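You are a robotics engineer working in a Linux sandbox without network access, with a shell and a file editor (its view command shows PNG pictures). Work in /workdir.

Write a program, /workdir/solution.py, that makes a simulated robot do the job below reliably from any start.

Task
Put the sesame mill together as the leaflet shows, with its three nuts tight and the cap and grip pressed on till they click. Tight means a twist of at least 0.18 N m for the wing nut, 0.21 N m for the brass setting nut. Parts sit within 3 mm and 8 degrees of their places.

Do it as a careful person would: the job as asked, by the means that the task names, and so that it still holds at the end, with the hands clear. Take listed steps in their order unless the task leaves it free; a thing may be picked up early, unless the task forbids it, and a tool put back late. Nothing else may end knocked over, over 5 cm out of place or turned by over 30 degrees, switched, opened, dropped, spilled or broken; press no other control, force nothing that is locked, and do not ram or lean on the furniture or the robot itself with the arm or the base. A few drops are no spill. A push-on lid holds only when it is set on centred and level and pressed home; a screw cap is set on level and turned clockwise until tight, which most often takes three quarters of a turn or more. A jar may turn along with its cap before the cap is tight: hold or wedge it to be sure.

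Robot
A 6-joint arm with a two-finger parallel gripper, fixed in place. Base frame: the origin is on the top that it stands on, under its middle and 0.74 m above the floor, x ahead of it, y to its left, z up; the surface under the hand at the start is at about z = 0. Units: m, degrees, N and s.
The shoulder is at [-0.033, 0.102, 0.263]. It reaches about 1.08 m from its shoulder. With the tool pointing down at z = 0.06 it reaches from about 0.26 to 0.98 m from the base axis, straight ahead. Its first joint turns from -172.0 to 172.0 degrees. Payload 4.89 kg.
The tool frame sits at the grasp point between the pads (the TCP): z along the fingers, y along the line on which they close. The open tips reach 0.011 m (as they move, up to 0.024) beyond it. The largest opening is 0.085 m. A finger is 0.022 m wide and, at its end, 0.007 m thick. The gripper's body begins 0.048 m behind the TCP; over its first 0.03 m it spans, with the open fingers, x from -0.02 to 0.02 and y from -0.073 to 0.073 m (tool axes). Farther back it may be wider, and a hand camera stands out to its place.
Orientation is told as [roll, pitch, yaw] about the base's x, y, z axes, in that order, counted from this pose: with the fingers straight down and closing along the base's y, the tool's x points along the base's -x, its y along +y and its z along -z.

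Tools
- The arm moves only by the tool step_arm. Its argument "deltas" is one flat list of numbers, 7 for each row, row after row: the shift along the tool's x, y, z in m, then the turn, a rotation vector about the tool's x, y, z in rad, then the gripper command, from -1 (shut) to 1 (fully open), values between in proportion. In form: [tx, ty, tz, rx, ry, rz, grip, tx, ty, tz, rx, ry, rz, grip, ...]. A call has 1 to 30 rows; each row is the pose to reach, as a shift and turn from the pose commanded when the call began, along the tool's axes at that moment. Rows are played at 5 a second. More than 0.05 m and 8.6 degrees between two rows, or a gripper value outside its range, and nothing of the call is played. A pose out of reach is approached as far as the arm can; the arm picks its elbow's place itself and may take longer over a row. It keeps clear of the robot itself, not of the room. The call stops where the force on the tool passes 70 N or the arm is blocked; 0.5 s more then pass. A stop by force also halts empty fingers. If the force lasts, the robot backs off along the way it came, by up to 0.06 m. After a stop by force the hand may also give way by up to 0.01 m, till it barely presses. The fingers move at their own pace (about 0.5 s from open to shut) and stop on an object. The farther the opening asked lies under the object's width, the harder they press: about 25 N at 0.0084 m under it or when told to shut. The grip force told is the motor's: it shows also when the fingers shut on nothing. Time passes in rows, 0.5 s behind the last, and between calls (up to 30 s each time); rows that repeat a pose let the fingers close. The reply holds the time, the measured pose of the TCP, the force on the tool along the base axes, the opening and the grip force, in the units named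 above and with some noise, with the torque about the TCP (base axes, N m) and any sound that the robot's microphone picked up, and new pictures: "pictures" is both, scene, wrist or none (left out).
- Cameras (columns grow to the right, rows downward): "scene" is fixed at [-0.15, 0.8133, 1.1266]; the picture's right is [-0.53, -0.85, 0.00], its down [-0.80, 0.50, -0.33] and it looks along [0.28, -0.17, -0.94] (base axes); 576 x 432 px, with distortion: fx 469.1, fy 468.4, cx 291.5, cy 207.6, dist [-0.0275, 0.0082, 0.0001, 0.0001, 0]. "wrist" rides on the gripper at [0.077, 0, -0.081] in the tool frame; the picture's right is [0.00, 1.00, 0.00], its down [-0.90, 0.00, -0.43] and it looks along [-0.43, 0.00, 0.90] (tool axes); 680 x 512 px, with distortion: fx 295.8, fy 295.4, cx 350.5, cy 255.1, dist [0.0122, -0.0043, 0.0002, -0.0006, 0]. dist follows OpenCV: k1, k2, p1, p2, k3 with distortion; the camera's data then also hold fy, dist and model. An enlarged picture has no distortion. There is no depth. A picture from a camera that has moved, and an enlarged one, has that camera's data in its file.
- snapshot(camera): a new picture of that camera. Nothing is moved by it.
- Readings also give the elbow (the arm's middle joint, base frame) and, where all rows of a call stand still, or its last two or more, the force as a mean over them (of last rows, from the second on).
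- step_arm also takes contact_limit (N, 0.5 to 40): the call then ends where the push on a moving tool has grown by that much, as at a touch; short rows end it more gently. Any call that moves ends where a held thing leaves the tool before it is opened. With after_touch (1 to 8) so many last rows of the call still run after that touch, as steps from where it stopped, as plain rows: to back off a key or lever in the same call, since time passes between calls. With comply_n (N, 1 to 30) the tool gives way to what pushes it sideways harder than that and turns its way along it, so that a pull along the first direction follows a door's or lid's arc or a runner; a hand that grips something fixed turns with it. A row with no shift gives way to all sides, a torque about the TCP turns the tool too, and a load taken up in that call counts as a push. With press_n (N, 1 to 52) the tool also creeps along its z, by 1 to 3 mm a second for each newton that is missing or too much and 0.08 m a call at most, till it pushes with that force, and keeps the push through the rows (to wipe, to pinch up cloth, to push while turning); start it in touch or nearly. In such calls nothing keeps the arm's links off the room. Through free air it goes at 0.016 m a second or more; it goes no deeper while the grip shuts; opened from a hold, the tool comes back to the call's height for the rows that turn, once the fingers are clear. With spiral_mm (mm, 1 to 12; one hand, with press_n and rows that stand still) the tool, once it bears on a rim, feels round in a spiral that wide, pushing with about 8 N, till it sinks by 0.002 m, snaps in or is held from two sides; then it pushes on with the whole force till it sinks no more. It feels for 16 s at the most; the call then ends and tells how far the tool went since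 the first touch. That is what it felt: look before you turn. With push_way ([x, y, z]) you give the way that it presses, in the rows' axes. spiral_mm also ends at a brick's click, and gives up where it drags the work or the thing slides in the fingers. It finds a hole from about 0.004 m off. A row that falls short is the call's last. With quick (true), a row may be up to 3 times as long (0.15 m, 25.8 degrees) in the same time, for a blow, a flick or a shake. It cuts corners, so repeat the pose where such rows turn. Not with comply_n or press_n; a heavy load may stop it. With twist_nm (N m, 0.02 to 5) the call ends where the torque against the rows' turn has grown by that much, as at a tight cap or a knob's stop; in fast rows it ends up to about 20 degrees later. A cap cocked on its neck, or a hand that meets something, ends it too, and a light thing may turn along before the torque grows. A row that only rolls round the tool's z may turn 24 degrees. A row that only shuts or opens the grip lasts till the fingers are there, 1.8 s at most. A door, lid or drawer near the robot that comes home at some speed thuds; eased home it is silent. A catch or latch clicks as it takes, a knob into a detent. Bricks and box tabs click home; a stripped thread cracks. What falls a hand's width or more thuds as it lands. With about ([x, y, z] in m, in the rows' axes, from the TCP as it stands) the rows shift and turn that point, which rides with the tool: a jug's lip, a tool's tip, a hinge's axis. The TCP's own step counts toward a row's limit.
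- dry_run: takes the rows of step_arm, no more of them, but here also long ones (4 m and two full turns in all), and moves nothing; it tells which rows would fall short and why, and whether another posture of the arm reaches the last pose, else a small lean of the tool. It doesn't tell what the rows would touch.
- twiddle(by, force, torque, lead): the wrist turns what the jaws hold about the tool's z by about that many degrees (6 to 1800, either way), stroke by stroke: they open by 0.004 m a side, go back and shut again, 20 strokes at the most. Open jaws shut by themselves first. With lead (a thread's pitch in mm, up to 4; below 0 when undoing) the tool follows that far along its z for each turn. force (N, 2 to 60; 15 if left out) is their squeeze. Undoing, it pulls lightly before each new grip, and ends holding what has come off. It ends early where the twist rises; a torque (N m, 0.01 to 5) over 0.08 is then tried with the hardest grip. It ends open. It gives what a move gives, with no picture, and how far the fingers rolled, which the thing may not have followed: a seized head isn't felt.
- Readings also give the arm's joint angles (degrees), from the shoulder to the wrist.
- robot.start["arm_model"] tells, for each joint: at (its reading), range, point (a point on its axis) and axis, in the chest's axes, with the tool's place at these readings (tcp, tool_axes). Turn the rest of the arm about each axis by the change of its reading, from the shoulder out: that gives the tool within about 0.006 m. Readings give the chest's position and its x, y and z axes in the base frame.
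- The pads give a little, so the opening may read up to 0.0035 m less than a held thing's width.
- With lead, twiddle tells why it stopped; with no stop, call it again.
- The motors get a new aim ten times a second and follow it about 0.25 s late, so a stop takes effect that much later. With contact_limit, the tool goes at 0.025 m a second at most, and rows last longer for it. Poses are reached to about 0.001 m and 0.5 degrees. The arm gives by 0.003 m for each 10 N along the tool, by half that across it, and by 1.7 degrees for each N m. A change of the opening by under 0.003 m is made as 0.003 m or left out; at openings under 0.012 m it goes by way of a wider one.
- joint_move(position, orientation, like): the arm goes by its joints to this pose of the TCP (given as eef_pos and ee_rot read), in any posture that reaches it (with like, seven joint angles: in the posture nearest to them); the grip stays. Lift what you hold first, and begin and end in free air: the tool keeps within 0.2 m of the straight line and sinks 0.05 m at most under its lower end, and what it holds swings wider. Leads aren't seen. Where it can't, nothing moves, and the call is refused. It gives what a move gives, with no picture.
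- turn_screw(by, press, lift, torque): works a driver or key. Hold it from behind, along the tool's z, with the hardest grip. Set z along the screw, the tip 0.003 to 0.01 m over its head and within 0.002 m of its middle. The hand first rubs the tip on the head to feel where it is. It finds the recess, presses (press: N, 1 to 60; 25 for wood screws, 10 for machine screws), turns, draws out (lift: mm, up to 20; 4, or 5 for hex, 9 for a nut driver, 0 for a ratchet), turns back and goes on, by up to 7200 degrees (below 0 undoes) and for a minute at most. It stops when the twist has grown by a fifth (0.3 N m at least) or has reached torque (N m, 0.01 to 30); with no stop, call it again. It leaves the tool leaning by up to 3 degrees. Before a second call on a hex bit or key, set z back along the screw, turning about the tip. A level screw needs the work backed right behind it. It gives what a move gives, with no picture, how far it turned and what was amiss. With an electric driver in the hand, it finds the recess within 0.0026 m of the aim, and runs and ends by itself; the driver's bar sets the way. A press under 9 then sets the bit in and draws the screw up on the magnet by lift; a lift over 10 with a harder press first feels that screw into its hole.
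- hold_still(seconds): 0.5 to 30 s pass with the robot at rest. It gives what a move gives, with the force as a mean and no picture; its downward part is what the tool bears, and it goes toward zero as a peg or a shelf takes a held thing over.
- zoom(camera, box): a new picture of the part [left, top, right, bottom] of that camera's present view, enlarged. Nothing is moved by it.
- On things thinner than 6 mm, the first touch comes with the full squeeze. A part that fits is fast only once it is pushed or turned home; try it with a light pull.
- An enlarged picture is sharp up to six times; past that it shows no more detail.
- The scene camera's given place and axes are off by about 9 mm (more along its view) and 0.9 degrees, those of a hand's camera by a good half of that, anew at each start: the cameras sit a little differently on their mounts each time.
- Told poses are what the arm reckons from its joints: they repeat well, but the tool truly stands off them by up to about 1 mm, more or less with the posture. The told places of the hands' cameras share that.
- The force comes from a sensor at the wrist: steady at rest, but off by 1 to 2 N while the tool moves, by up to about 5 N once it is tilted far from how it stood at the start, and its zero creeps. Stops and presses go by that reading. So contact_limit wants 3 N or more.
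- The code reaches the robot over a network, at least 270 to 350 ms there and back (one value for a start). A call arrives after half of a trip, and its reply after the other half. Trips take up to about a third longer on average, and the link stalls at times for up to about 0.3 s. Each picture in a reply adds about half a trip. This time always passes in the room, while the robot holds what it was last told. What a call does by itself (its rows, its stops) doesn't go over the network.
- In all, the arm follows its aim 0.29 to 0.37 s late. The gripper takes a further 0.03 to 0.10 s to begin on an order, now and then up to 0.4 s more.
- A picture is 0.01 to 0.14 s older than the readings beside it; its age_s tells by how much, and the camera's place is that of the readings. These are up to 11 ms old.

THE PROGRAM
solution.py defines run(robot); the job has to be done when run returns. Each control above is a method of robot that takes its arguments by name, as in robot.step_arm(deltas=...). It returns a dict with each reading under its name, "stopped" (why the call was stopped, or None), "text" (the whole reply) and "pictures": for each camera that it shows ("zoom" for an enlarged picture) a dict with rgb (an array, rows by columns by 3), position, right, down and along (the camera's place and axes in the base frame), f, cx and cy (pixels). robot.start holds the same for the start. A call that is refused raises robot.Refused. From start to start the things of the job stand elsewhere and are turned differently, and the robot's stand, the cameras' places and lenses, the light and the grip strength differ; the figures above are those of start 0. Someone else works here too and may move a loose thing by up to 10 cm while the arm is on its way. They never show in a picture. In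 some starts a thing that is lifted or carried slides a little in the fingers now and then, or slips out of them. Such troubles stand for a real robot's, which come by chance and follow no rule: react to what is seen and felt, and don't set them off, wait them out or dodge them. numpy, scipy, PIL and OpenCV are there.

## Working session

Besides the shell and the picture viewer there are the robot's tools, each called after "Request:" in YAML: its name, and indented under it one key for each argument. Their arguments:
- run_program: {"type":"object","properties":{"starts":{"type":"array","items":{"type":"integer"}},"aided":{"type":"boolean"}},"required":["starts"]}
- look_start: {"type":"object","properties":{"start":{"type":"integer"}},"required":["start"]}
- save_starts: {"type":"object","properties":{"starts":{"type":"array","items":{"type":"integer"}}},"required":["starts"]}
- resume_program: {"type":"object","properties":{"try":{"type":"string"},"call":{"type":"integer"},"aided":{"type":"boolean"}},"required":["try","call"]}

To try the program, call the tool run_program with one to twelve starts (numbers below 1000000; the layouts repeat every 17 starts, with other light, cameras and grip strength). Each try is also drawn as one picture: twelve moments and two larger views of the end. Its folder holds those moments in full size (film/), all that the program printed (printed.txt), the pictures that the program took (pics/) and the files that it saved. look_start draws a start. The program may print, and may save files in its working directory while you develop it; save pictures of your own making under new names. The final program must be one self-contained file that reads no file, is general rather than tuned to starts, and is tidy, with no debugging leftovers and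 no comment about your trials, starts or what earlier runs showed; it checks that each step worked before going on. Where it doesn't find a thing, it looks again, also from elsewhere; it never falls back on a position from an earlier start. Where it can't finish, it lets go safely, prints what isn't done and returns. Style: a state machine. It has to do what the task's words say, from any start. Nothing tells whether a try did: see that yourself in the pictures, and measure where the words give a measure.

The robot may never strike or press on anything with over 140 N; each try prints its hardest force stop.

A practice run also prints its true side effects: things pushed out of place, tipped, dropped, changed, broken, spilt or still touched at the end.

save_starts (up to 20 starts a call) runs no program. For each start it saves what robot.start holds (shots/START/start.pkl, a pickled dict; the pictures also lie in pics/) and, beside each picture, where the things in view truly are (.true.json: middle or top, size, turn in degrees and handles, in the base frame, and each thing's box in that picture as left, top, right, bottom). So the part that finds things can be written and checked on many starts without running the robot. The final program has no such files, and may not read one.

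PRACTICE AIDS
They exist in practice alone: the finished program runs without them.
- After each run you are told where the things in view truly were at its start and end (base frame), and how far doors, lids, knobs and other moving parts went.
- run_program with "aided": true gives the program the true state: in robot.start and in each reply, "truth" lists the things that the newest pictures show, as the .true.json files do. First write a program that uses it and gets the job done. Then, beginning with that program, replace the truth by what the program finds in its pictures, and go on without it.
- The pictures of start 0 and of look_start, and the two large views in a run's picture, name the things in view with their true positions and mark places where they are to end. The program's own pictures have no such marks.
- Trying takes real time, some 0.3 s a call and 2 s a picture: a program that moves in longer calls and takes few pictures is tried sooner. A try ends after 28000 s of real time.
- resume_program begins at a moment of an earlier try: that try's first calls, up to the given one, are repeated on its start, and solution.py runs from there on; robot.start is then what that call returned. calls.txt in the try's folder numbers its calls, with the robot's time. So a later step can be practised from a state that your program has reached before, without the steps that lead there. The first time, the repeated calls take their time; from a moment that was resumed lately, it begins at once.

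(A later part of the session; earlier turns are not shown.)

```bash
cd /workdir && cat dev_turn.py && sed -n 1,200p dev_base.py && grep -n "" runs/038_start11/log.txt | cut -c1-220 | sed -n 1,140p
```

```text
_landing=landing
def worst(part,hold,most=71):
    held=inverse(hold.tool); ups=SLANTS[SLANTS[:,2]<-np.cos(np.radians(most))]
    foot=(carry(held,part.shape.cloud)@ups.T).min(0); lowest=np.minimum(foot,(hold.corners()@ups.T).min(0)-1)
    costs=-np.degrees(np.arccos(np.clip(ups@held[:3,2],-1,1)))/6+(foot-lowest)/8
    best=costs.argmin(); tool=shift(z=-lowest[best]+EXTRA); tool[:3,:3]=Rotation.align_vectors([UP],[ups[best]])[0].as_matrix()
    return shift(*-part.middle(tool@held)[:2])@tool@held,costs[best]
_shift=Hand.plan_shift
def plan_shift(self,part):
    h=_shift(self,part)
    if h is not None:
        t=part.pose@h.tool; pose,c=landing(part,h); ang=lambda t:(np.degrees(np.arctan2(t[2,0],-t[2,2])),np.degrees(np.arcsin(t[2,1])))
        log('  SHIFT',part.name,'from t%.0f w%.0f c%.1f pick%.0f,%.0f put%.0f,%.0f tilt%.0f fall%.0f'%(tilt_of(part.pose),h.width,h.cost,*ang(t),*ang(pose@h.tool),tilt_of(pose),carry(pose,part.shape.cloud)[:,2].min()))
    return h
Hand.plan_shift=plan_shift
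_free=Hand.free_places
def free_places(self,part,pose,cloud):
    if landing is worst:
        seat=part.seat; part.seat=turn(z=RNG.uniform(0,360)); period=part.shape.period; part.shape.period=360
        out=_free(self,part,pose,cloud); part.seat=seat; part.shape.period=period; return out
    return _free(self,part,pose,cloud)
Hand.free_places=free_places
class One(Job):
    def waiting(self): return [self.target]+[p for p in self.bench.parts if p is not self.target]
    def choose(self): self.part=self.target; return self.find if self.part.pose is None else self.take
def until(job,state,stop,most):
    for n in range(most):
        if state.__name__ in stop: return n
        DEBUG_STATE(job,state)
        try: state=state()
        except job.troubles as e: log('  SETBACK',e); state=job.recover
        job.part.steps+=1
def run(robot):
    global landing,EXTRA,RNG
    RNG=np.random.default_rng(int(robot.start['pictures']['wrist']['rgb'].sum()))
    job=One(Rb(robot)); One.target=job.part; job.find_mill(); job.survey(); b=job.bench
    pool=[p for p in b.parts if not p.name.startswith('second') and p.kind not in('wing nut','drawer')]
    w=np.array([{'bush':.5,'spacer':.5,'hopper':.6}.get(p.kind,1) for p in pool])
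    for part in b.parts[7:9]+[pool[i] for i in RNG.choice(len(pool),3,replace=False,p=w/w.sum())]:
        job.part=One.target=part; job.last_seen=None; log('CASE',part.name)
        if part.pose is None and until(job,job.find,('take',),5) is None: continue
        landing=worst; ok=True; want=RNG.choice([60,120]) if part.kind not in('bush','spacer','collar','runner') else 60
        for rep in range(2):
            EXTRA=RNG.uniform(10,45) if part.kind in('drawer','crank','wing nut','hopper') else RNG.uniform(0,8); job.last_seen=part.middle()
            ok=until(job,job.set_aside,('take',),6) is not None
            if not ok or tilt_of(part.pose)>want: break
        landing=_landing; part.doubts=[]
        if not ok: log('RESULT',part.name,'lost while tumbling'); until(job,job.recover,('find','check'),1); continue
        t0=tilt_of(part.pose); n=until(job,job.take,('put','check'),25) if t0>20 else 0
        log('RESULT',part.name,'from t%.0f'%t0,'steps',n)
        if t0>20: until(job,job.recover,('find','check'),1)

import pickle, time, os, json
np.set_printoptions(suppress=True,precision=2,linewidth=250)
KIND={'meal drawer':'drawer','short brass bush':'bush','lower grinding disc':'disc','mill runner':'runner','mill housing':'housing','white spacer':'spacer','wing nut':'wing nut','steel hopper':'hopper','mill crank':'crank','blue collar':'collar','brass setting nut':'nut','axle cap':'cap','crank grip':'grip'}
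def true_pose(t):
    k=KIND[t['name']]; c=np.array(t['centre'])*1000; p=upright(c[0],c[1],0,t['yaw'])
    if k=='drawer': p=p@turn(z=90)@shift(x=12)
    if k=='crank': p=p@shift(x=-34.3)
    return k,p
def vdump(v): return dict(rgb=cv2.imencode('.png',v.rgb)[1],gap=v.gap,mount=v.mount,focal=v.focal,centre=v.centre,tool=v.tool)
LOG=[]; RB=[None]; LF=open('log.txt','w')
def log(*a): print(RB[0].n if RB[0] else '',*a,file=LF,flush=True)
def overlay(view,shape,poses):
    im=view.rgb[...,::-1].copy()
    for po,col in zip(poses,((0,255,255),(255,0,255))):
        p,n=view.edges(shape,po)
        for q in view.project(carry(po,p)): cv2.circle(im,(int(round(q[0])),int(round(q[1]))),1,col,-1)
    return im
def tr(kind):
    return ['%s t%s y%s z%s'%(np.round(np.multiply(t['centre'],1000)).astype(int),t['tilt'],t['yaw'],t['foot_top_z']) for t in RB[0].last if KIND.get(t['name'])==kind]
def DEBUG(tag,part,view,before,after,numbers,share):
    log(' ',tag,part.name,np.round(numbers,2),round(share,2),*(['| est',np.round(part.middle(after),1),'true',*tr(part.kind)] if RB[0].last else []))
    name='d%03d_%s_%s'%(RB[0].n,tag,part.kind.replace(' ',''))
    cv2.imwrite(name+'.jpg',overlay(view,part.shape,(before,after)))
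    pickle.dump(dict(view=vdump(view),kind=part.kind,before=before,after=after,tag=tag,truth=RB[0].last,share=share,numbers=numbers),open(name+'.pkl','wb'))
def DEBUG_FOUND(part,found): log('  found',part.name,' '.join('%.2f/%.2f'%(m.merit,m.share)+str(np.round(part.middle(m.pose)))+'t%.0f'%tilt_of(m.pose) for m in found[:3]))
def extra(text): return [l[:200] for l in text.split('\n') if l.split(':')[0] not in ('time','eef_pos','ee_rot','contact_force','torque','finger_gap','gripper_force','joint angles','elbow','chest position','chest axes','mean force') and not l.startswith('joints allow')]
def DEBUG_NOTE(*a): log(' ',*[extra(x) if isinstance(x,str) and 'eef_pos' in x else x for x in a])
def DEBUG_STATE(job,state):
    log('STATE',state.__name__,job.part.name,'t=%.0f'%job.arm.reply['time'])
    rb=job.arm.robot; job.arm.robot=None; ref=job.troubles; job.troubles=None; rep=job.arm.reply; job.arm.reply={k:v for k,v in rep.items() if k!='pictures'}
    strip=lambda o,no=():{k:v for k,v in vars(o).items() if k not in no}
    d=dict(n=rb.n,state=state.__name__,arm=strip(job.arm),bench=strip(job.bench,('arm','parts')),hand=dict(held=job.hand.held,hold=job.hand.hold and tuple(job.hand.hold)),
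           parts=[{k:getattr(p,k) for k in('pose','steps','mounted','fastened','done')} for p in job.bench.parts],part=job.bench.parts.index(job.part),job=strip(job,('arm','bench','hand','part','troubles')))
    os.makedirs('st',exist_ok=True); pickle.dump(d,open('st/%d.pkl'%rb.n,'wb')); job.arm.robot=rb; job.troubles=ref; job.arm.reply=rep
class Rb:
    def __init__(s,robot,n=0): s.r=robot; s.n=n; s.last=[]; s.f=open('replies.txt','w'); RB[0]=s; s.Refused=robot.Refused
    def __getattr__(s,name):
        a=getattr(s.r,name)
        if not callable(a): return a
        def f(**k):
            s.n+=1; r=a(**k)
            s.f.write('%d %s %s\n   %s\n'%(s.n,name,{x:(y if x!='deltas' else len(y)//7) for x,y in k.items()},r['text'].replace('\n',' | ')[:1100])); s.f.flush()
            if r.get('pictures'): s.last=r.get('truth') or []
            for l in extra(r['text']):
                if name!='dry_run' and name!='zoom' and name!='snapshot' and not l.startswith(('stopped in row',)) or ('stopped' in l and 'as much as was asked' not in l and 'torque grew' not in l): log('    >',name,l)
            return r
        return f
_locate=Bench.locate
def keep(self,tag,views,**k): pickle.dump(dict(views=[vdump(v) for v in views],mill=self.mill,tint=self.table_tint,leaflet=self.leaflet,poses=[p.pose for p in self.parts],truth=RB[0].last,**k),open('%s%03d.pkl'%(tag,RB[0].n),'wb'))
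def locate(self,views): keep(self,'plan',views); _locate(self,views)
Bench.locate=locate
_near=Bench.matches_near
def near(self,part,views,middle,*a): keep(self,'near',views,name=part.name,middle=middle,args=a); return _near(self,part,views,middle,*a)
Bench.matches_near=near
_print=print
def restore(robot,run,n):
    d=pickle.load(open('/workdir/runs/%s/st/%d.pkl'%(run,n),'rb')); rb=Rb(robot,n)
    job=Job.__new__(Job); job.troubles=(Setback,robot.Refused,ValueError); job.arm=Arm.__new__(Arm); vars(job.arm).update(d['arm']); job.arm.robot=rb
    job.bench=Bench(job.arm,leaflet_order()); vars(job.bench).update(d['bench']); job.hand=Hand(job.arm,job.bench)
    job.hand.held=d['hand']['held']; job.hand.hold=d['hand']['hold'] and Hold(*d['hand']['hold'])
    for p,v in zip(job.bench.parts,d['parts']): vars(p).update(v)
    job.part=job.bench.parts[d['part']]; vars(job).update(d['job'])
    return job,getattr(job,d['state'])
def run(robot):
    Job(Rb(robot)).run()
1:36   found housing 0.71/0.88[189. 921.  22.]t0
2:36   found drawer 0.56/0.69[260. 452.  17.]t0 0.33/0.54[284. 451.  17.]t0
3:36   found hopper 0.71/0.84[280. 735.  16.]t0 0.10/0.21[283. 732.  16.]t0 0.07/0.23[286. 738.  16.]t0
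4:36   found runner 0.66/0.81[ 61. 797.  34.]t0 0.07/0.32[ 62. 793.  34.]t0
5:36   found crank 0.60/0.78[358. 439.  12.]t0
6:36   found lower disc 0.58/0.81[ 65. 906.   6.]t0
7:36   found crank grip 0.42/0.80[184. 385.  17.]t0
8:36   found brass setting nut 0.63/0.82[175. 522.   7.]t0
9:36   found first wing nut 0.57/0.84[296. 374.   9.]t0 0.46/0.73[255. 336.   9.]t0 0.17/0.44[404. 276.   9.]t0
10:36   found second wing nut 0.46/0.73[255. 336.   9.]t0 0.17/0.44[404. 276.   9.]t0 0.12/0.34[208. 307.   9.]t0
11:36   found blue collar 0.87/0.95[ 16. 370.   4.]t0
12:36   found axle cap 0.75/0.88[102. 382.   8.]t0 0.03/0.42[527. 490.   8.]t0
13:36   found brass bush 0.64/0.86[175. 786.   7.]t0
14:36   found first spacer 0.64/0.80[405. 276.   6.]t0 0.48/0.65[207. 307.   6.]t0 0.03/0.30[537. 930.   6.]t0
15:36   found second spacer 0.48/0.65[207. 307.   6.]t0 0.03/0.30[537. 930.   6.]t0
16:36 CASE first wing nut
17:36 STATE set_aside first wing nut t=65
18:37   SHIFT first wing nut from t0 w34 c2.2 pick-30,-0 put70,0 tilt100 fall48
19:49 STATE find first wing nut t=117
20:53   found first wing nut 0.36/0.70[ 56. 513.   7.]t90 0.34/0.69[ 57. 512.   7.]t90 0.31/0.70[ 57. 513.   7.]t120
21:59   found first wing nut 0.21/0.67[ 56. 513.   7.]t90 0.18/0.58[ 56. 513.   7.]t90 0.08/0.42[ 56. 513.   7.]t120
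22:59   examine first wing nut [0.21 0.31] 0.74 | est [ 56.1 512.6   7.3] true [255 337  10] t0 y-120.0 z[0.0, 0.019] [ 56 513   7] t90 y166.0 z[0.0, 0.014]
23:59 STATE set_aside first wing nut t=148
24:60   SHIFT first wing nut from t89 w34 c4.2 pick60,0 put-30,0 tilt179 fall31
25:72 STATE find first wing nut t=187
26:76   found first wing nut 0.23/0.52[ 53. 472.  10.]t0 0.13/0.46[217. 537.   7.]t120 0.10/0.47[ 46. 462.   7.]t90
27:82   found first wing nut 
28:89   found first wing nut 
29:96   found first wing nut 0.02/0.26[137. 542.  15.]t90 0.02/0.26[136. 545.  15.]t120 0.01/0.22[137. 547.  17.]t0
30:96   examine first wing nut [0.02 0.04] 0.34 | est [137.2 546.3   9.4] true [255 337  10] t0 y-120.0 z[0.0, 0.019] [ 51 472  10] t180 y-121.0 z[0.0, 0.019]
31:98   seated first wing nut [ 0.   -0.06  3.33  0.1 ] 0.3 | est [250.6 534.7  86.8] true [255 337  10] t0 y-120.0 z[0.0, 0.019] [ 51 472  10] t180 y-121.0 z[0.0, 0.019]
32:114   found housing 0.69/0.86[189. 921.  22.]t0
33:114   found drawer 0.56/0.70[260. 452.  17.]t0 0.31/0.53[287. 450.  17.]t0
34:114   found hopper 0.89/0.98[280. 735.  16.]t0 0.10/0.21[283. 732.  16.]t0 0.07/0.21[286. 737.  16.]t0
35:114   found runner 0.67/0.83[ 62. 797.  34.]t0 0.09/0.34[ 61. 793.  34.]t0
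36:114   found crank 0.60/0.79[358. 439.  12.]t0
37:114   found lower disc 0.53/0.75[ 65. 905.   6.]t0
38:114   found crank grip 0.39/0.75[184. 386.  17.]t0
39:114   found brass setting nut 0.68/0.88[175. 522.   7.]t0
40:114   found first wing nut 0.47/0.74[255. 336.   9.]t0 0.15/0.40[404. 276.   9.]t0 0.13/0.46[ 52. 470.  10.]t0
41:114   found second wing nut 0.15/0.40[404. 276.   9.]t0 0.13/0.46[ 52. 470.  10.]t0 0.11/0.28[207. 307.   9.]t0
42:114   found blue collar 0.86/0.95[ 16. 370.   4.]t0
43:114   found axle cap 0.70/0.85[102. 382.   8.]t0
44:114   found brass bush 0.68/0.89[175. 786.   7.]t0
45:114   found first spacer 0.56/0.72[405. 275.   6.]t0 0.52/0.69[207. 307.   6.]t0 0.28/0.59[ 53. 471.   6.]t0
46:114   found second spacer 0.52/0.69[207. 307.   6.]t0 0.28/0.59[ 53. 471.   6.]t0 0.04/0.29[537. 930.   6.]t0
47:114   found first wing nut 0.33/0.66[255. 336.   9.]t0 0.22/0.61[ 52. 472.  10.]t0 0.06/0.26[256. 671.  61.]t90
48:120   found first wing nut 0.30/0.79[255. 336.   9.]t0 0.02/0.25[258. 332.   7.]t90 0.01/0.18[255. 332.   7.]t90
49:120   examine first wing nut [0.3 0.3] 0.79 | est [254.9 336.4   9.5] true [255 337  10] t0 y-120.0 z[0.0, 0.019] [ 51 472  10] t180 y-121.0 z[0.0, 0.019]
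50:120 RESULT first wing nut from t0 steps 0
51:120 CASE second wing nut
52:120 STATE find second wing nut t=361
53:136   found housing 0.63/0.80[189. 921.  22.]t0
54:136   found drawer 0.64/0.80[260. 452.  17.]t0 0.41/0.67[284. 450.  17.]t0
55:136   found hopper 0.80/0.93[280. 735.  16.]t0 0.06/0.22[280. 727.  16.]t0 0.03/0.18[290. 735.  16.]t0
56:136   found runner 0.56/0.75[ 62. 797.  34.]t0 0.17/0.52[ 65. 906.  34.]t0
57:136   found crank 0.55/0.74[358. 438.  12.]t0
58:136   found lower disc 0.62/0.84[ 65. 906.   6.]t0
59:136   found crank grip 0.38/0.71[184. 385.  17.]t0
60:136   found brass setting nut 0.64/0.78[175. 522.   7.]t0
61:136   found first wing nut 0.42/0.70[255. 336.   9.]t0 0.39/0.65[ 52. 472.  10.]t0 0.14/0.39[405. 275.   9.]t0
62:136   found second wing nut 0.39/0.65[ 52. 472.  10.]t0 0.14/0.39[405. 275.   9.]t0 0.12/0.39[208. 308.   9.]t0
63:136   found blue collar 0.89/0.97[ 16. 370.   4.]t0
64:136   found axle cap 0.77/0.89[102. 382.   8.]t0
65:136   found brass bush 0.65/0.83[175. 786.   7.]t0
66:136   found first spacer 0.56/0.73[405. 275.   6.]t0 0.49/0.66[207. 307.   6.]t0
67:136   found second spacer 0.49/0.66[207. 307.   6.]t0 0.09/0.32[538. 952.   6.]t0
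68:136   found second wing nut 0.29/0.61[ 52. 472.  10.]t0 0.14/0.37[306. 543.  15.]t90 0.05/0.29[541. 954.   9.]t0
69:142   found second wing nut 
70:142   SETBACK it is not to be seen
71:142 STATE recover second wing nut t=446
72:146 STATE find second wing nut t=453
73:162   found housing 0.53/0.70[189. 921.  22.]t0
74:162   found drawer 0.56/0.73[260. 452.  17.]t0 0.40/0.65[284. 450.  17.]t0
75:162   found hopper 0.67/0.80[280. 735.  16.]t0 0.13/0.28[286. 734.  16.]t0 0.07/0.23[281. 728.  16.]t0
76:162   found runner 0.64/0.79[ 62. 797.  34.]t0 0.22/0.59[ 66. 906.  34.]t0 0.07/0.36[ 83. 899.  34.]t0
77:162   found crank 0.59/0.78[357. 439.  12.]t0
78:162   found lower disc 0.63/0.86[ 65. 906.   6.]t0
79:162   found crank grip 0.41/0.75[184. 385.  17.]t0
80:162   found brass setting nut 0.73/0.86[175. 522.   7.]t0
81:162   found first wing nut 0.45/0.74[255. 336.   9.]t0 0.31/0.56[ 51. 472.  10.]t0 0.10/0.31[206. 307.   9.]t0
82:162   found second wing nut 0.31/0.56[ 51. 472.  10.]t0 0.10/0.31[206. 307.   9.]t0 0.07/0.25[404. 276.   9.]t0
83:162   found blue collar 0.86/0.95[ 16. 370.   4.]t0
84:162   found axle cap 0.66/0.78[102. 382.   8.]t0
85:162   found brass bush 0.59/0.77[175. 786.   7.]t0
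86:162   found first spacer 0.67/0.77[405. 276.   6.]t0 0.47/0.60[207. 307.   6.]t0 0.16/0.49[ 58. 827.   6.]t0
87:162   found second spacer 0.47/0.60[207. 307.   6.]t0 0.16/0.49[ 58. 827.   6.]t0 0.09/0.35[525. 958.   6.]t0
88:162   found second wing nut 0.34/0.63[322. 739.   7.]t90 0.22/0.49[ 51. 472.  10.]t0 0.22/0.62[321. 745.   7.]t90
89:168   found second wing nut 0.02/0.17[321. 729.   9.]t0 0.01/0.15[322. 744.   7.]t120 0.01/0.18[321. 729.   7.]t90
90:168   examine second wing nut [0.02 0.04] 0.22 | est [319.9 741.3   3.4] true [255 337  10] t0 y-120.0 z[0.0, 0.019] [ 51 472  10] t180 y-121.0 z[0.0, 0.019]
91:175   found second wing nut 
92:182   found second wing nut 
93:182   SETBACK it is not to be seen
94:182 STATE recover second wing nut t=578
95:186 STATE find second wing nut t=585
96:203   found housing 0.64/0.82[189. 921.  22.]t0
97:203   found drawer 0.65/0.82[260. 452.  17.]t0 0.41/0.67[283. 450.  17.]t0
98:203   found hopper 0.72/0.78[280. 735.  16.]t0 0.12/0.26[283. 740.  16.]t0 0.10/0.24[286. 738.  16.]t0
99:203   found runner 0.59/0.78[ 61. 797.  34.]t0 0.14/0.53[ 66. 905.  34.]t0 0.12/0.44[ 84. 918.  34.]t0
100:203   found crank 0.50/0.70[357. 438.  12.]t0
101:203   found lower disc 0.55/0.76[ 65. 907.   6.]t0 0.03/0.43[255. 502.   6.]t0
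102:203   found crank grip 0.39/0.73[184. 386.  17.]t0
103:203   found brass setting nut 0.64/0.78[175. 522.   7.]t0
104:203   found first wing nut 0.37/0.66[255. 336.   9.]t0 0.16/0.56[ 49. 469.  10.]t0 0.13/0.40[404. 275.   9.]t0
105:203   found second wing nut 0.16/0.56[ 49. 469.  10.]t0 0.13/0.40[404. 275.   9.]t0 0.12/0.30[206. 307.   9.]t0
106:203   found blue collar 0.84/0.94[ 16. 370.   4.]t0
107:203   found axle cap 0.66/0.80[102. 383.   8.]t0
108:203   found brass bush 0.70/0.83[175. 786.   7.]t0
109:203   found first spacer 0.64/0.78[405. 276.   6.]t0 0.44/0.61[207. 307.   6.]t0
110:203   found second spacer 0.44/0.61[207. 307.   6.]t0
111:203   found second wing nut 0.13/0.47[ 49. 469.  10.]t0 0.20/0.55[298. 652.  15.]t90 0.17/0.58[300. 657.  15.]t120
112:209   found second wing nut 
113:216   found second wing nut 0.01/0.13[304. 664.  61.]t90 0.00/0.10[307. 667.  63.]t0
114:216   examine second wing nut [0.01 0.03] 0.22 | est [306.1 664.1  64. ] true [255 337  10] t0 y-120.0 z[0.0, 0.019] [ 51 472  10] t180 y-121.0 z[0.0, 0.019]
115:223   found second wing nut 
116:223   SETBACK it is not to be seen
117:223 CASE brass setting nut
118:223 STATE set_aside brass setting nut t=714
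119:224   SHIFT brass setting nut from t0 w32 c5.2 pick-30,0 put70,-0 tilt100 fall4
120:234     > step_arm heard: thud, thud
121:234 STATE find brass setting nut t=754
122:238   found brass setting nut 0.10/0.43[ 48. 472.   7.]t0 0.09/0.39[ 49. 473.   7.]t180 0.05/0.31[129. 551.  15.]t0
123:244   found brass setting nut 0.02/0.24[ 45. 470.   7.]t180
124:244   examine brass setting nut [0.02 0.03] 0.26 | est [ 45.  472.7   4. ] true [-5030 -4415  -724] t90 y43.0 z[-0.746, -0.702]
125:246   seated brass setting nut [-0.    0.01 14.96 -0.  ] 0.47 | est [250.7 598.7 164. ] true [-5030 -4415  -724] t90 y43.0 z[-0.746, -0.702]
126:262   found housing 0.72/0.88[189. 921.  22.]t0
127:262   found drawer 0.62/0.80[260. 452.  17.]t0 0.47/0.71[284. 450.  17.]t0
128:262   found hopper 0.73/0.84[280. 735.  16.]t0 0.16/0.31[283. 732.  16.]t0 0.09/0.23[286. 736.  16.]t0
129:262   found runner 0.69/0.83[ 62. 797.  34.]t0 0.10/0.32[ 61. 800.  34.]t0 0.10/0.43[ 57. 923.  34.]t0
130:262   found crank 0.52/0.74[358. 438.  12.]t0
131:262   found lower disc 0.53/0.74[ 65. 906.   6.]t0
132:262   found crank grip 0.37/0.72[184. 385.  17.]t0 0.15/0.39[225. 130.  17.]t0 0.14/0.38[230. 139.  17.]t0
133:262   found brass setting nut 
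134:262   found first wing nut 0.45/0.75[255. 336.   9.]t0 0.22/0.49[404. 276.   9.]t0 0.14/0.40[206. 306.   9.]t0
135:262   found second wing nut 0.22/0.49[404. 276.   9.]t0 0.14/0.40[206. 306.   9.]t0 0.06/0.38[ 40. 466.  10.]t0
136:262   found blue collar 0.84/0.93[ 16. 370.   4.]t0
137:262   found axle cap 0.75/0.90[102. 382.   8.]t0
138:262   found brass bush 0.69/0.89[175. 786.   7.]t0
139:262   found first spacer 0.56/0.74[405. 276.   6.]t0 0.47/0.62[207. 307.   6.]t0 0.12/0.42[ 51. 483.   6.]t0
140:262   found second spacer 0.47/0.62[207. 307.   6.]t0 0.12/0.42[ 51. 483.   6.]t0 0.10/0.47[ 42. 472.   6.]t0
```

```bash
cd /workdir && grep -n "" runs/038_start11/log.txt | cut -c1-200 | sed -n 140,420p | grep -v "found \(housing\|drawer\|hopper\|runner\|crank\|lower\|first\|second\|blue\|axle\|brass bush\)" | head -120; tail -30 runs/038_start11/printed.txt | cut -c1-250; ls runs/038_start11 | head -30
```

```text
141:262   found brass setting nut 0.34/0.56[222. 123.   7.]t0 0.11/0.29[221. 121.   7.]t180 0.11/0.43[ 46. 476.   7.]t0
142:269   found brass setting nut 0.15/0.44[222. 125.   7.]t0
143:269   examine brass setting nut [0.15 0.33] 0.67 | est [222.  125.2   7. ] true [-5030 -4415  -724] t90 y43.0 z[-0.746, -0.702]
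144:269 STATE set_aside brass setting nut t=860
145:270   SHIFT brass setting nut from t0 w32 c3.8 pick-30,0 put70,-0 tilt100 fall3
146:282 STATE find brass setting nut t=904
147:286   found brass setting nut 0.66/0.80[ 88. 467.   7.]t0 0.09/0.45[ 49. 471.   7.]t0 0.08/0.34[ 48. 473.   7.]t180
148:292   found brass setting nut 
149:299   found brass setting nut 0.02/0.23[ 45. 470.   7.]t180
150:299   examine brass setting nut [0.02 0.03] 0.3 | est [ 44.9 472.4   3.6] true [-5030 -4415  -724] t90 y43.0 z[-0.746, -0.702]
151:301   seated brass setting nut [ 0.01  0.07 13.09 -0.  ] 0.49 | est [250.7 598.8 162.1] true [-5030 -4415  -724] t90 y43.0 z[-0.746, -0.702]
159:317   found brass setting nut 
167:317   found brass setting nut 0.72/0.88[ 87. 467.   7.]t0 0.68/0.87[ 88. 467.   7.]t180 0.13/0.44[ 45. 473.   7.]t0
168:324   found brass setting nut 
169:331   found brass setting nut 
170:331   SETBACK it is not to be seen
171:331 STATE recover brass setting nut t=1050
172:335 STATE find brass setting nut t=1057
173:339   found brass setting nut 0.13/0.45[ 85. 463.   7.]t0 0.09/0.45[ 49. 471.   7.]t0 0.08/0.37[ 48. 473.   7.]t180
174:345   found brass setting nut 
175:352   found brass setting nut 
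176:354   seated brass setting nut [-0.01  0.06 12.97  0.  ] 0.51 | est [250.7 598.8 162. ] true [-5030 -4415  -724] t90 y43.0 z[-0.746, -0.702]
184:370   found brass setting nut 
192:370   found brass setting nut 0.70/0.88[ 87. 467.   7.]t0 0.62/0.83[ 88. 468.   7.]t180 0.11/0.42[ 44. 474.   7.]t0
193:376   found brass setting nut 0.01/0.20[ 74. 462.  16.]t90
194:376   examine brass setting nut [0.01 0.02] 0.22 | est [ 75.6 463.9  14. ] true [-5030 -4415  -724] t90 y43.0 z[-0.746, -0.702]
195:383   found brass setting nut 0.02/0.22[ 45. 470.   7.]t180
196:383   examine brass setting nut [0.02 0.03] 0.27 | est [ 44.8 472.1   4.8] true [-5030 -4415  -724] t90 y43.0 z[-0.746, -0.702]
197:383   SETBACK it is not to be seen
198:383 STATE recover brass setting nut t=1198
199:387 STATE find brass setting nut t=1205
200:391   found brass setting nut 0.67/0.81[ 88. 467.   7.]t0 0.10/0.47[ 49. 471.   7.]t0 0.05/0.42[ 85. 454.  16.]t90
201:397   found brass setting nut 0.01/0.17[ 74. 462.  16.]t90
202:397   examine brass setting nut [0.01 0.02] 0.25 | est [ 75.8 463.5  12.9] true [-5030 -4415  -724] t90 y43.0 z[-0.746, -0.702]
203:404   found brass setting nut 0.02/0.23[ 45. 470.   7.]t180
204:404   examine brass setting nut [0.02 0.04] 0.29 | est [ 45.1 473.2   3.5] true [-5030 -4415  -724] t90 y43.0 z[-0.746, -0.702]
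205:406   seated brass setting nut [-0.02 -0.03 14.4  -0.  ] 0.52 | est [250.7 598.7 163.4] true [-5030 -4415  -724] t90 y43.0 z[-0.746, -0.702]
213:422   found brass setting nut 
221:422   found brass setting nut 0.52/0.75[ 88. 468.   7.]t180 0.39/0.70[329. 735.  16.]t90 0.22/0.48[324. 728.  16.]t90
222:428   found brass setting nut 0.01/0.16[ 75. 462.  16.]t90
223:428   examine brass setting nut [0.01 0.02] 0.21 | est [ 75.6 463.3  14.4] true [-5030 -4415  -724] t90 y43.0 z[-0.746, -0.702]
224:435   found brass setting nut 0.00/0.07[339. 718.   7.]t0
225:435   examine brass setting nut [0. 0.] 0.09 | est [339.1 717.9   7. ] true [-5030 -4415  -724] t90 y43.0 z[-0.746, -0.702]
226:442   found brass setting nut 0.03/0.21[323. 714.  16.]t90 0.00/0.11[326. 692.   7.]t180 0.00/0.10[327. 692.   7.]t0
227:442   examine brass setting nut [0.03 0.03] 0.21 | est [322.8 713.6  15.9] true [-5030 -4415  -724] t90 y43.0 z[-0.746, -0.702]
228:442   SETBACK it is not to be seen
229:442 RESULT brass setting nut lost while tumbling
230:442 STATE recover brass setting nut t=1372
231:446 CASE housing
232:446 STATE set_aside housing t=1380
233:447   SHIFT housing from t0 w70 c1.6 pick-30,-0 put70,0 tilt100 fall4
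234:459 STATE find housing t=1421
237:470   examine housing [0.41 0.41] 0.6
238:470 STATE take housing t=1457
239:470 STATE set_aside housing t=1457
240:471   SHIFT housing from t180 w70 c1.6 pick-30,-0 put70,-0 tilt80 fall-0
241:482 STATE find housing t=1499
244:492   examine housing [0.31 0.43] 0.69 | est [117.1 425.2  34.8] true [117 426  35] t90 y88.0 z[-0.011, 0.082]
245:492 STATE take housing t=1530
246:492 STATE set_aside housing t=1530
247:493   SHIFT housing from t90 w69 c2.8 pick50,-0 put-40,-0 tilt0 fall-0
248:503 STATE find housing t=1570
251:513   examine housing [0.43 0.43] 0.67 | est [140.3 318.3  22. ] true [140 319  22] t0 y95.0 z[0.0, 0.044]
252:513 STATE take housing t=1600
253:517   confirm housing [0.26 0.2  0.  ] 0.79 | est [140.5 318.5  22. ] true [140 319  22] t0 y95.0 z[0.0, 0.044]
254:520 RESULT housing from t180 steps 7
255:520 STATE recover housing t=1625
256:528 CASE lower disc
257:528 STATE set_aside lower disc t=1641
258:529   SHIFT lower disc from t0 w56 c4.9 pick-30,-0 put70,0 tilt100 fall3
259:540 STATE find lower disc t=1675
262:550   examine lower disc [0.25 0.25] 0.58 | est [ 79.4 713.8  27.8] true [ 79 715  27] t90 y-58.0 z[-0.01, 0.065]
263:550 STATE take lower disc t=1704
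264:550 STATE set_aside lower disc t=1704
265:557   SHIFT lower disc from t90 w54 c3.9 pick50,-0 put-40,0 tilt0 fall2
266:567 STATE find lower disc t=1744
269:577   examine lower disc [0.58 0.58] 0.85 | est [ 81.3 709.4   5.9] true [ 81 710   6] t0 y-102.0 z[0.0, 0.012]
270:577 STATE take lower disc t=1773
271:580   confirm lower disc [ 0.14 -0.09  0.  ] 0.89 | est [ 81.4 709.3   5.9] true [ 81 710   6] t0 y-102.0 z[0.0, 0.012]
272:583 RESULT lower disc from t90 steps 4
273:583 STATE recover lower disc t=1793
calls.txt
d059_examine_wingnut.jpg
d059_examine_wingnut.pkl
d096_examine_wingnut.jpg
d096_examine_wingnut.pkl
d098_seated_wingnut.jpg
d098_seated_wingnut.pkl
d120_examine_wingnut.jpg
d120_examine_wingnut.pkl
d168_examine_wingnut.jpg
d168_examine_wingnut.pkl
d216_examine_wingnut.jpg
d216_examine_wingnut.pkl
d244_examine_nut.jpg
d244_examine_nut.pkl
d246_seated_nut.jpg
d246_seated_nut.pkl
d269_examine_nut.jpg
d269_examine_nut.pkl
d299_examine_nut.jpg
d299_examine_nut.pkl
d301_seated_nut.jpg
d301_seated_nut.pkl
d354_seated_nut.jpg
d354_seated_nut.pkl
d376_examine_nut.jpg
d376_examine_nut.pkl
d383_examine_nut.jpg
d383_examine_nut.pkl
d397_examine_nut.jpg
```

```bash
cd /workdir && cat src/a_geom.py | sed -n 150,413p
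```

```text
        self.blocks.append((np.array([x0 + x1, y0 + y1, z0 + z1]) / 2, np.abs([x1 - x0, y1 - y0, z1 - z0]) / 2))
        return self

    def contains(self, points, skin=0.0):
        """Which points lie in the solid, at least skin under its surface."""
        inside = np.zeros(points.shape[:-1], bool)
        z = points[..., 2]
        for at, radii, heights, bores in self.lathes:
            radius = np.hypot(points[..., 0] - at[0], points[..., 1] - at[1])
            bore = np.interp(z, bores[1], bores[0])
            inside |= ((z > heights[0] + skin) & (z < heights[-1] - skin)
                       & (radius < np.interp(z, heights, radii) - skin) & ((radius > bore + skin) | (bore == 0)))
        for middle, half in self.blocks:
            inside |= (np.abs(points - middle) < half - skin).all(-1)
        return inside

    def edges(self, eye):
        """Points and directions of the fixed edges, and of the round walls' outlines as seen from eye."""
        if not self.walls:
            return self.points, self.tangents
        x, y, radius, z, slope = np.array(self.walls).T
        cos = (radius + slope * (eye[2] - z)) / np.maximum(np.hypot(eye[0] - x, eye[1] - y), 1e-6)
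        shown = np.abs(cos) < 0.95
        points, tangents = [self.points], [self.tangents]
        for side in (-1, 1):
            angle = np.arctan2(eye[1] - y, eye[0] - x) + side * np.arccos(np.clip(cos, -1, 1))
            points.append(np.c_[x + radius * np.cos(angle), y + radius * np.sin(angle), z][shown])
            tangents.append(np.c_[slope * np.cos(angle), slope * np.sin(angle), np.ones_like(z)][shown])
        return np.vstack(points), np.vstack(tangents)

    def from_above(self, pose):
        """The edges that show from straight above in this pose and run about level, in the pose's outer frame."""
        up = pose[2, :3]
        points, tangents = self.edges(1e5 * up + 1)
        covered = self.contains(points[:, None] + np.arange(1, 70)[:, None] * up, 0.45).any(1)
        shown = ~covered & (np.abs(tangents @ up) < 0.6 * length(tangents)) & (carry(pose, points)[:, 2] > 2)
        level = tangents[shown] @ pose[:3, :3].T * (1, 1, 0)
        return carry(pose, points[shown]), level / length(level)[:, None]

    @cached_property
    def whole(self):
        """The same shape, with those edges too that tell which way up it lies."""
        whole = Shape(self.pitch, self.period)
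        whole.blocks = self.blocks
        for at, radii, heights, bores in self.lathes:
            whole.lathe(list(zip(radii, heights)), at, bores.T)
            for radius, z in ((radii[0], heights[0]), (radii[-1], heights[-1])):
                whole.ring(radius - 0.2, z, at)
                if np.interp(z, bores[1], bores[0]):
                    whole.ring(np.interp(z, bores[1], bores[0]) + 0.4, z, at)
        new = cdist(whole.points, self.points).min(1) > max(self.pitch, 3 if self.period else 0)
        whole.points, whole.tangents = whole.points[new], whole.tangents[new]
        return whole._add(self.points, self.tangents)

    @cached_property
    def bounds(self):
        corners = [middle + side * half for middle, half in self.blocks for side in (-1, 1)]
        for at, radii, heights, _ in self.lathes:
            corners += [(*(at - radii.max()), heights[0]), (*(at + radii.max()), heights[-1])]
        return np.min(corners, 0), np.max(corners, 0)

    @property
    def middle(self):
        return np.mean(self.bounds, 0)

    @cached_property
    def cloud(self):
        """Points all over the surface, for measuring clearances."""
        points = []
        for at, radii, heights, _ in self.lathes:
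            for z in np.linspace(heights[0], heights[-1], int((heights[-1] - heights[0]) / 6) + 2):
                radius = np.interp(z, heights, radii)
                angles = np.linspace(0, 360, max(int(1.3 * radius), 8), endpoint=False)
                points += [heading(angle) * radius + (*at, z) for angle in angles]
        for middle, half in self.blocks:
            axes = [np.linspace(-size, size, int(size / 3) + 2) for size in half]
            grid = np.stack(np.meshgrid(*axes), -1).reshape(-1, 3)
            points += list(grid[(np.abs(grid) > half - 1e-6).any(1)] + middle)
        return np.array(points)

    @cached_property
    def corners(self):
        """The eight corners of each block."""
        return np.array([middle + half * list(product((-1, 1), repeat=3)) for middle, half in self.blocks])

    @cached_property
    def body(self):
        """Points inside the solid."""
        axes = [np.linspace(low, high, 19) for low, high in zip(*self.bounds)]
        grid = np.stack(np.meshgrid(*axes), -1).reshape(-1, 3)
        return grid[self.contains(grid, 1.0)]

    def distances(self, points):
        """How far each point is from the blocks of this shape; below 0 inside one."""
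        outs = [np.abs(points - middle) - half for middle, half in self.blocks]
        return np.min([length(np.maximum(out, 0)) + np.minimum(out.max(-1), 0) for out in outs], 0)


# The mill's frame lies on the table under the axle; the drawer goes in along +x.
PLATE_TOP, DECK_TOP, STUD_TOP, AXLE_TOP = 8.0, 54.0, 90.0, 168.5
DECK_SIDE, STUD_OFFSET, CRANK_THROW = 82.0, 64.0, 72.0


def mill_shape():
    shape = Shape(3.0, 360)
    shape.block(-49.5, 58, -66, 66, 46, DECK_TOP).block(-33.5, 42, -DECK_SIDE, DECK_SIDE, 46, DECK_TOP)
    shape.block(-124, 64, -60, 60, 0, PLATE_TOP)
    shape.lathe([(4, DECK_TOP), (4, AXLE_TOP)], silhouette=False).ring(3.1, AXLE_TOP)
    shape.line((-49.3, -64, 53.6), (-49.3, 64, 53.6)).line((57.8, -64, 53.6), (57.8, 64, 53.6))
    shape.line((-123.8, -58, 7.7), (-123.8, 58, 7.7))
    for side in (-1, 1):
        shape.block(-48, 56, 27 * side, 42 * side, PLATE_TOP, 46)
        for x in (-33.5, 42):
            shape.lathe([(16, 46), (16, DECK_TOP)], at=(x, 66 * side), silhouette=False)
        shape.lathe([(3, DECK_TOP), (3, STUD_TOP)], at=(0, STUD_OFFSET * side), silhouette=False)
        shape.ring(4.75, 53.4, at=(0, 19 * side)).ring(2.2, STUD_TOP, at=(0, STUD_OFFSET * side))
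        shape.line((-32, 81.9 * side, 53.6), (40, 81.9 * side, 53.6))
        shape.line((-118, 59.8 * side, 7.7), (-55, 59.8 * side, 7.7))
    return shape


def ring_shape(radius, bore, height, pitch=1.2):
    shape = Shape(pitch).lathe([(radius, 0), (radius, height)], bore=bore)
    return shape.ring(radius - 0.2, height - 0.1).ring(bore + 0.5, height - 0.2).ring(radius - 0.1, 0.1)


def drawer_shape():
    """Its frame lies under the middle of the box, with the handle toward -x."""
    shape = Shape(2.5, 360).block(-48, 48, -26, 26, 0, 4).block(-72, -48, -7, 7, 10, 31)
    for side in (-1, 1):
        shape.block(-48, 48, 22 * side, 26 * side, 0, 34).block(44 * side, 48 * side, -26, 26, 0, 34)
        shape.line((-45, 25.6 * side, 33.4), (45, 25.6 * side, 33.4))
        shape.line((-41, 22.2 * side, 33.4), (41, 22.2 * side, 33.4))
        shape.line((47.6 * side, -23, 33.4), (47.6 * side, 23, 33.4))
        shape.line((44.2 * side, -19, 33.4), (44.2 * side, 19, 33.4))
        shape.line((-70, 6.7 * side, 30.5), (-50, 6.7 * side, 30.5), weight=3)
        shape.line((-46, 25.8 * side, 0.3), (46, 25.8 * side, 0.3))
    shape.line((-71.6, -5, 30.5), (-71.6, 5, 30.5), weight=3)
    for side in (-1, 1):
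        shape.whole.line((47.6 * side, -23, 0.3), (47.6 * side, 23, 0.3))
        shape.whole.line((-70, 6.7 * side, 10.5), (-50, 6.7 * side, 10.5))
        for x, y, low, high in ((-71.6, 6.7, 12, 29), (-47.6, 25.6, 2, 32), (47.6, 25.6, 2, 32)):
            shape.whole.line((x, y * side, low), (x, y * side, high))
    return shape


def disc_shape():
    """Its flats face along y; only its top is ribbed."""
    shape = Shape(1.8, 180).lathe([(25, 0), (25, 11.8)], bore=8.7, silhouette=False).ring(8.9, 11.8)
    for side in (-1, 1):
        shape.block(20 * side, 26 * side, -10, 10, 0, 11.8)
        shape.ring(27.8, 11.8, span=(90 + 90 * side - 60, 90 + 90 * side + 60))
        shape.line((-12, 24.9 * side, 11.8), (12, 24.9 * side, 11.8))
        for angle in (54, 126):
            shape.line(heading(angle) * 11 * side + 11.8 * UP, heading(angle) * 26 * side + 11.8 * UP)
    shape.whole = Shape(1.8, 180).lathe([(25, 0), (25, 12.8)], bore=8.7, silhouette=False)
    shape.whole.blocks, shape.whole.walls = shape.blocks, Shape(1.8).lathe([(27.8, 0), (27.8, 11.8)]).walls
    shape.whole._add(np.vstack([shape.points, shape.points * (1, 1, 0)]), np.vstack([shape.tangents] * 2))
    for x, y in product((-12.3, 12.3), (-25, 25)):
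        shape.whole.line((x, y, 1), (x, y, 11))
    for angle, half, edge in product(range(-45, 46, 15), (0, 180), (-0.65, 0.65)):
        shape.whole.line(*carry(turn(z=angle + half), [(13, edge, 12.2), (23, edge, 12.2)]))
    return shape


def runner_shape():
    """Two flats of its hexagon face along x."""
    shape = Shape(1.6, 60).lathe([(28, 0), (28, 12)]).lathe([(10, 12), (10, 54)])
    shape.lathe([(7, 54), (7, 67)], bore=4.4, silhouette=False)
    shape.ring(27.8, 11.9).ring(9.8, 53.9).ring(4.7, 66.9).outline(hexagon(13.7), 66.9)
    for k in range(6):
        shape.ring(3.7, 11.9, at=heading(60 * k)[:2] * 15)
    return shape


def housing_shape():
    """Its ears lie along x."""
    shape = Shape(2.5, 180).lathe([(35, 0), (35, 31)], bore=[(30, 26), (18, 26.1)])
    shape.lathe([(22, 31), (22, 44)], bore=18).ring(21.8, 43.9).ring(18.2, 43.9).ring(34.8, 30.8)
    for side in (-1, 1):
        shape.block(35 * side, 75 * side, -11, 11, 0, 8).ring(3.8, 7.8, at=(STUD_OFFSET * side, 0))
        shape.line((74.8 * side, -5, 7.8), (74.8 * side, 5, 7.8))
        for edge in (-10.8, 10.8):
            shape.line((37 * side, edge, 7.8), (68 * side, edge, 7.8))
    for side, edge in product((-1, 1), (-10.8, 10.8)):
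        shape.whole.line((37 * side, edge, 0.2), (68 * side, edge, 0.2))
    return shape


def wing_nut_shape():
    """Its wings lie along x."""
    shape = Shape(0.9, 180).lathe([(7, 0), (7, 11)], bore=3.3).ring(6.8, 11).ring(3.9, 11)
    for side in (-1, 1):
        shape.block(6 * side, 12 * side, -1.7, 1.7, 3, 11).block(11 * side, 17 * side, -1.7, 1.7, 9, 19)
        shape.outline(oblong(11.4 * side, 16.2 * side, -1.5, 1.5), 19)
        for edge in (-1.6, 1.6):
            shape.line((7.2 * side, edge, 11.6), (11.2 * side, edge, 18.6))
    rim = [(7, 1.4), (11.8, 3), (16.9, 12), (15.8, 18.8)]
    for side, edge, ((x0, z0), (x1, z1)) in product((-1, 1), (-1.6, 1.6), zip(rim, rim[1:])):
        shape.whole.line((x0 * side, edge, z0), (x1 * side, edge, z1))
    return shape


def hopper_shape():
    shape = Shape(3.0).lathe([(25.5, 0), (25.5, 12), (45, 32)], bore=[(22.7, 12), (42, 32)], silhouette=False)
    return shape.ring(45, 32).ring(42, 32).ring(22.7, 12)


def crank_shape():
    """Its frame lies under the hub, with the arm along +x."""
    end = (CRANK_THROW, 0)
    shape = Shape(1.6, 360).lathe([(14, 0), (14, 12)], bore=8).block(13, 63, -7, 7, 2, 10)
    shape.lathe([(10.5, 0), (10.5, 12)], at=end).lathe([(3.8, 12), (3.8, 24)], at=end, silhouette=False)
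    shape.ring(13.8, 11.9).ring(10.3, 11.9, at=end).outline(hexagon(15.3), 11.9)
    shape.line((15, -6.6, 9.6), (61, -6.6, 9.6)).line((15, 6.6, 9.6), (61, 6.6, 9.6))
    for side in (-1, 1):
        shape.whole.line((15, 6.6 * side, 2.2), (61, 6.6 * side, 2.2))
        shape.whole.line((CRANK_THROW + 3.8 * side, 0, 13), (CRANK_THROW + 3.8 * side, 0, 23), weight=3)
    return shape


def cap_shape():
    shape = Shape(1.0).lathe([(8, 0), (8, 10), (7.2, 13.5), (4, 16)], bore=[(4.2, 9), (0, 9.1)])
    return shape.ring(4, 16).ring(7.9, 10).ring(7.9, 0.1)


def grip_shape():
    shape = Shape(1.5).lathe([(10.5, 0), (10.5, 13), (13.4, 23), (13.4, 28), (9.6, 35)], bore=[(4.2, 13), (0, 13.1)])
    shape.ring(9.6, 35).ring(13.4, 25).ring(10.4, 0.1).whole.ring(10.4, 13)
    return shape


def setting_nut_shape():
    shape = Shape(1.8).lathe([(9, 0), (9, 4)], silhouette=False).lathe([(15.9, 4), (15.9, 14)], bore=4.4)
    return shape.ring(15.7, 13.9).ring(4.9, 13.8).ring(15.8, 4.1)


MILL = mill_shape()
SHAPES = {
    'drawer': drawer_shape(), 'bush': ring_shape(8, 4.3, 13), 'disc': disc_shape(), 'runner': runner_shape(),
    'housing': housing_shape(), 'spacer': ring_shape(8, 3.3, 12), 'wing nut': wing_nut_shape(),
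    'hopper': hopper_shape(), 'crank': crank_shape(), 'collar': ring_shape(11, 4.4, 8),
    'nut': setting_nut_shape(), 'cap': cap_shape(), 'grip': grip_shape()}


def tip_reach(gap):
    """How far the fingertips stand beyond the TCP at this opening."""
    return np.sqrt(57.15 ** 2 - (gap / 2 - 6) ** 2) - 32.85


@lru_cache(maxsize=64)
def hand_shape(gap, whole=True):
    """The fingers at this opening in the tool frame; whole adds the body, the camera and the wrist."""
    shape, tip, half = Shape(3.0), tip_reach(gap), gap / 2
    for side in (-1, 1):
        shape.block(-11, 11, half * side, (half + 7.5) * side, tip - 38, tip)
        shape.block(-11, 11, half * side, (half + 14) * side, tip - 38, tip - 12)
        shape.block(-19, 19, half * side, (half + 31) * side, tip - 62, tip - 36)
        shape.block(-19, 19, 8 * side, (48 + gap / 3.4) * side, -52, -38)
        shape.block(-20, 20, 0, (62.5 + gap / 8.1) * side, -100, -48)
    if whole:
        shape.block(-38, 38, -38, 38, -150, -78).block(-62, 60, -22, 22, -150, -100)
        shape.block(55, 100, -24, 24, -125, -80).block(-55, 55, -55, 55, -300, -150)
    return shape
```

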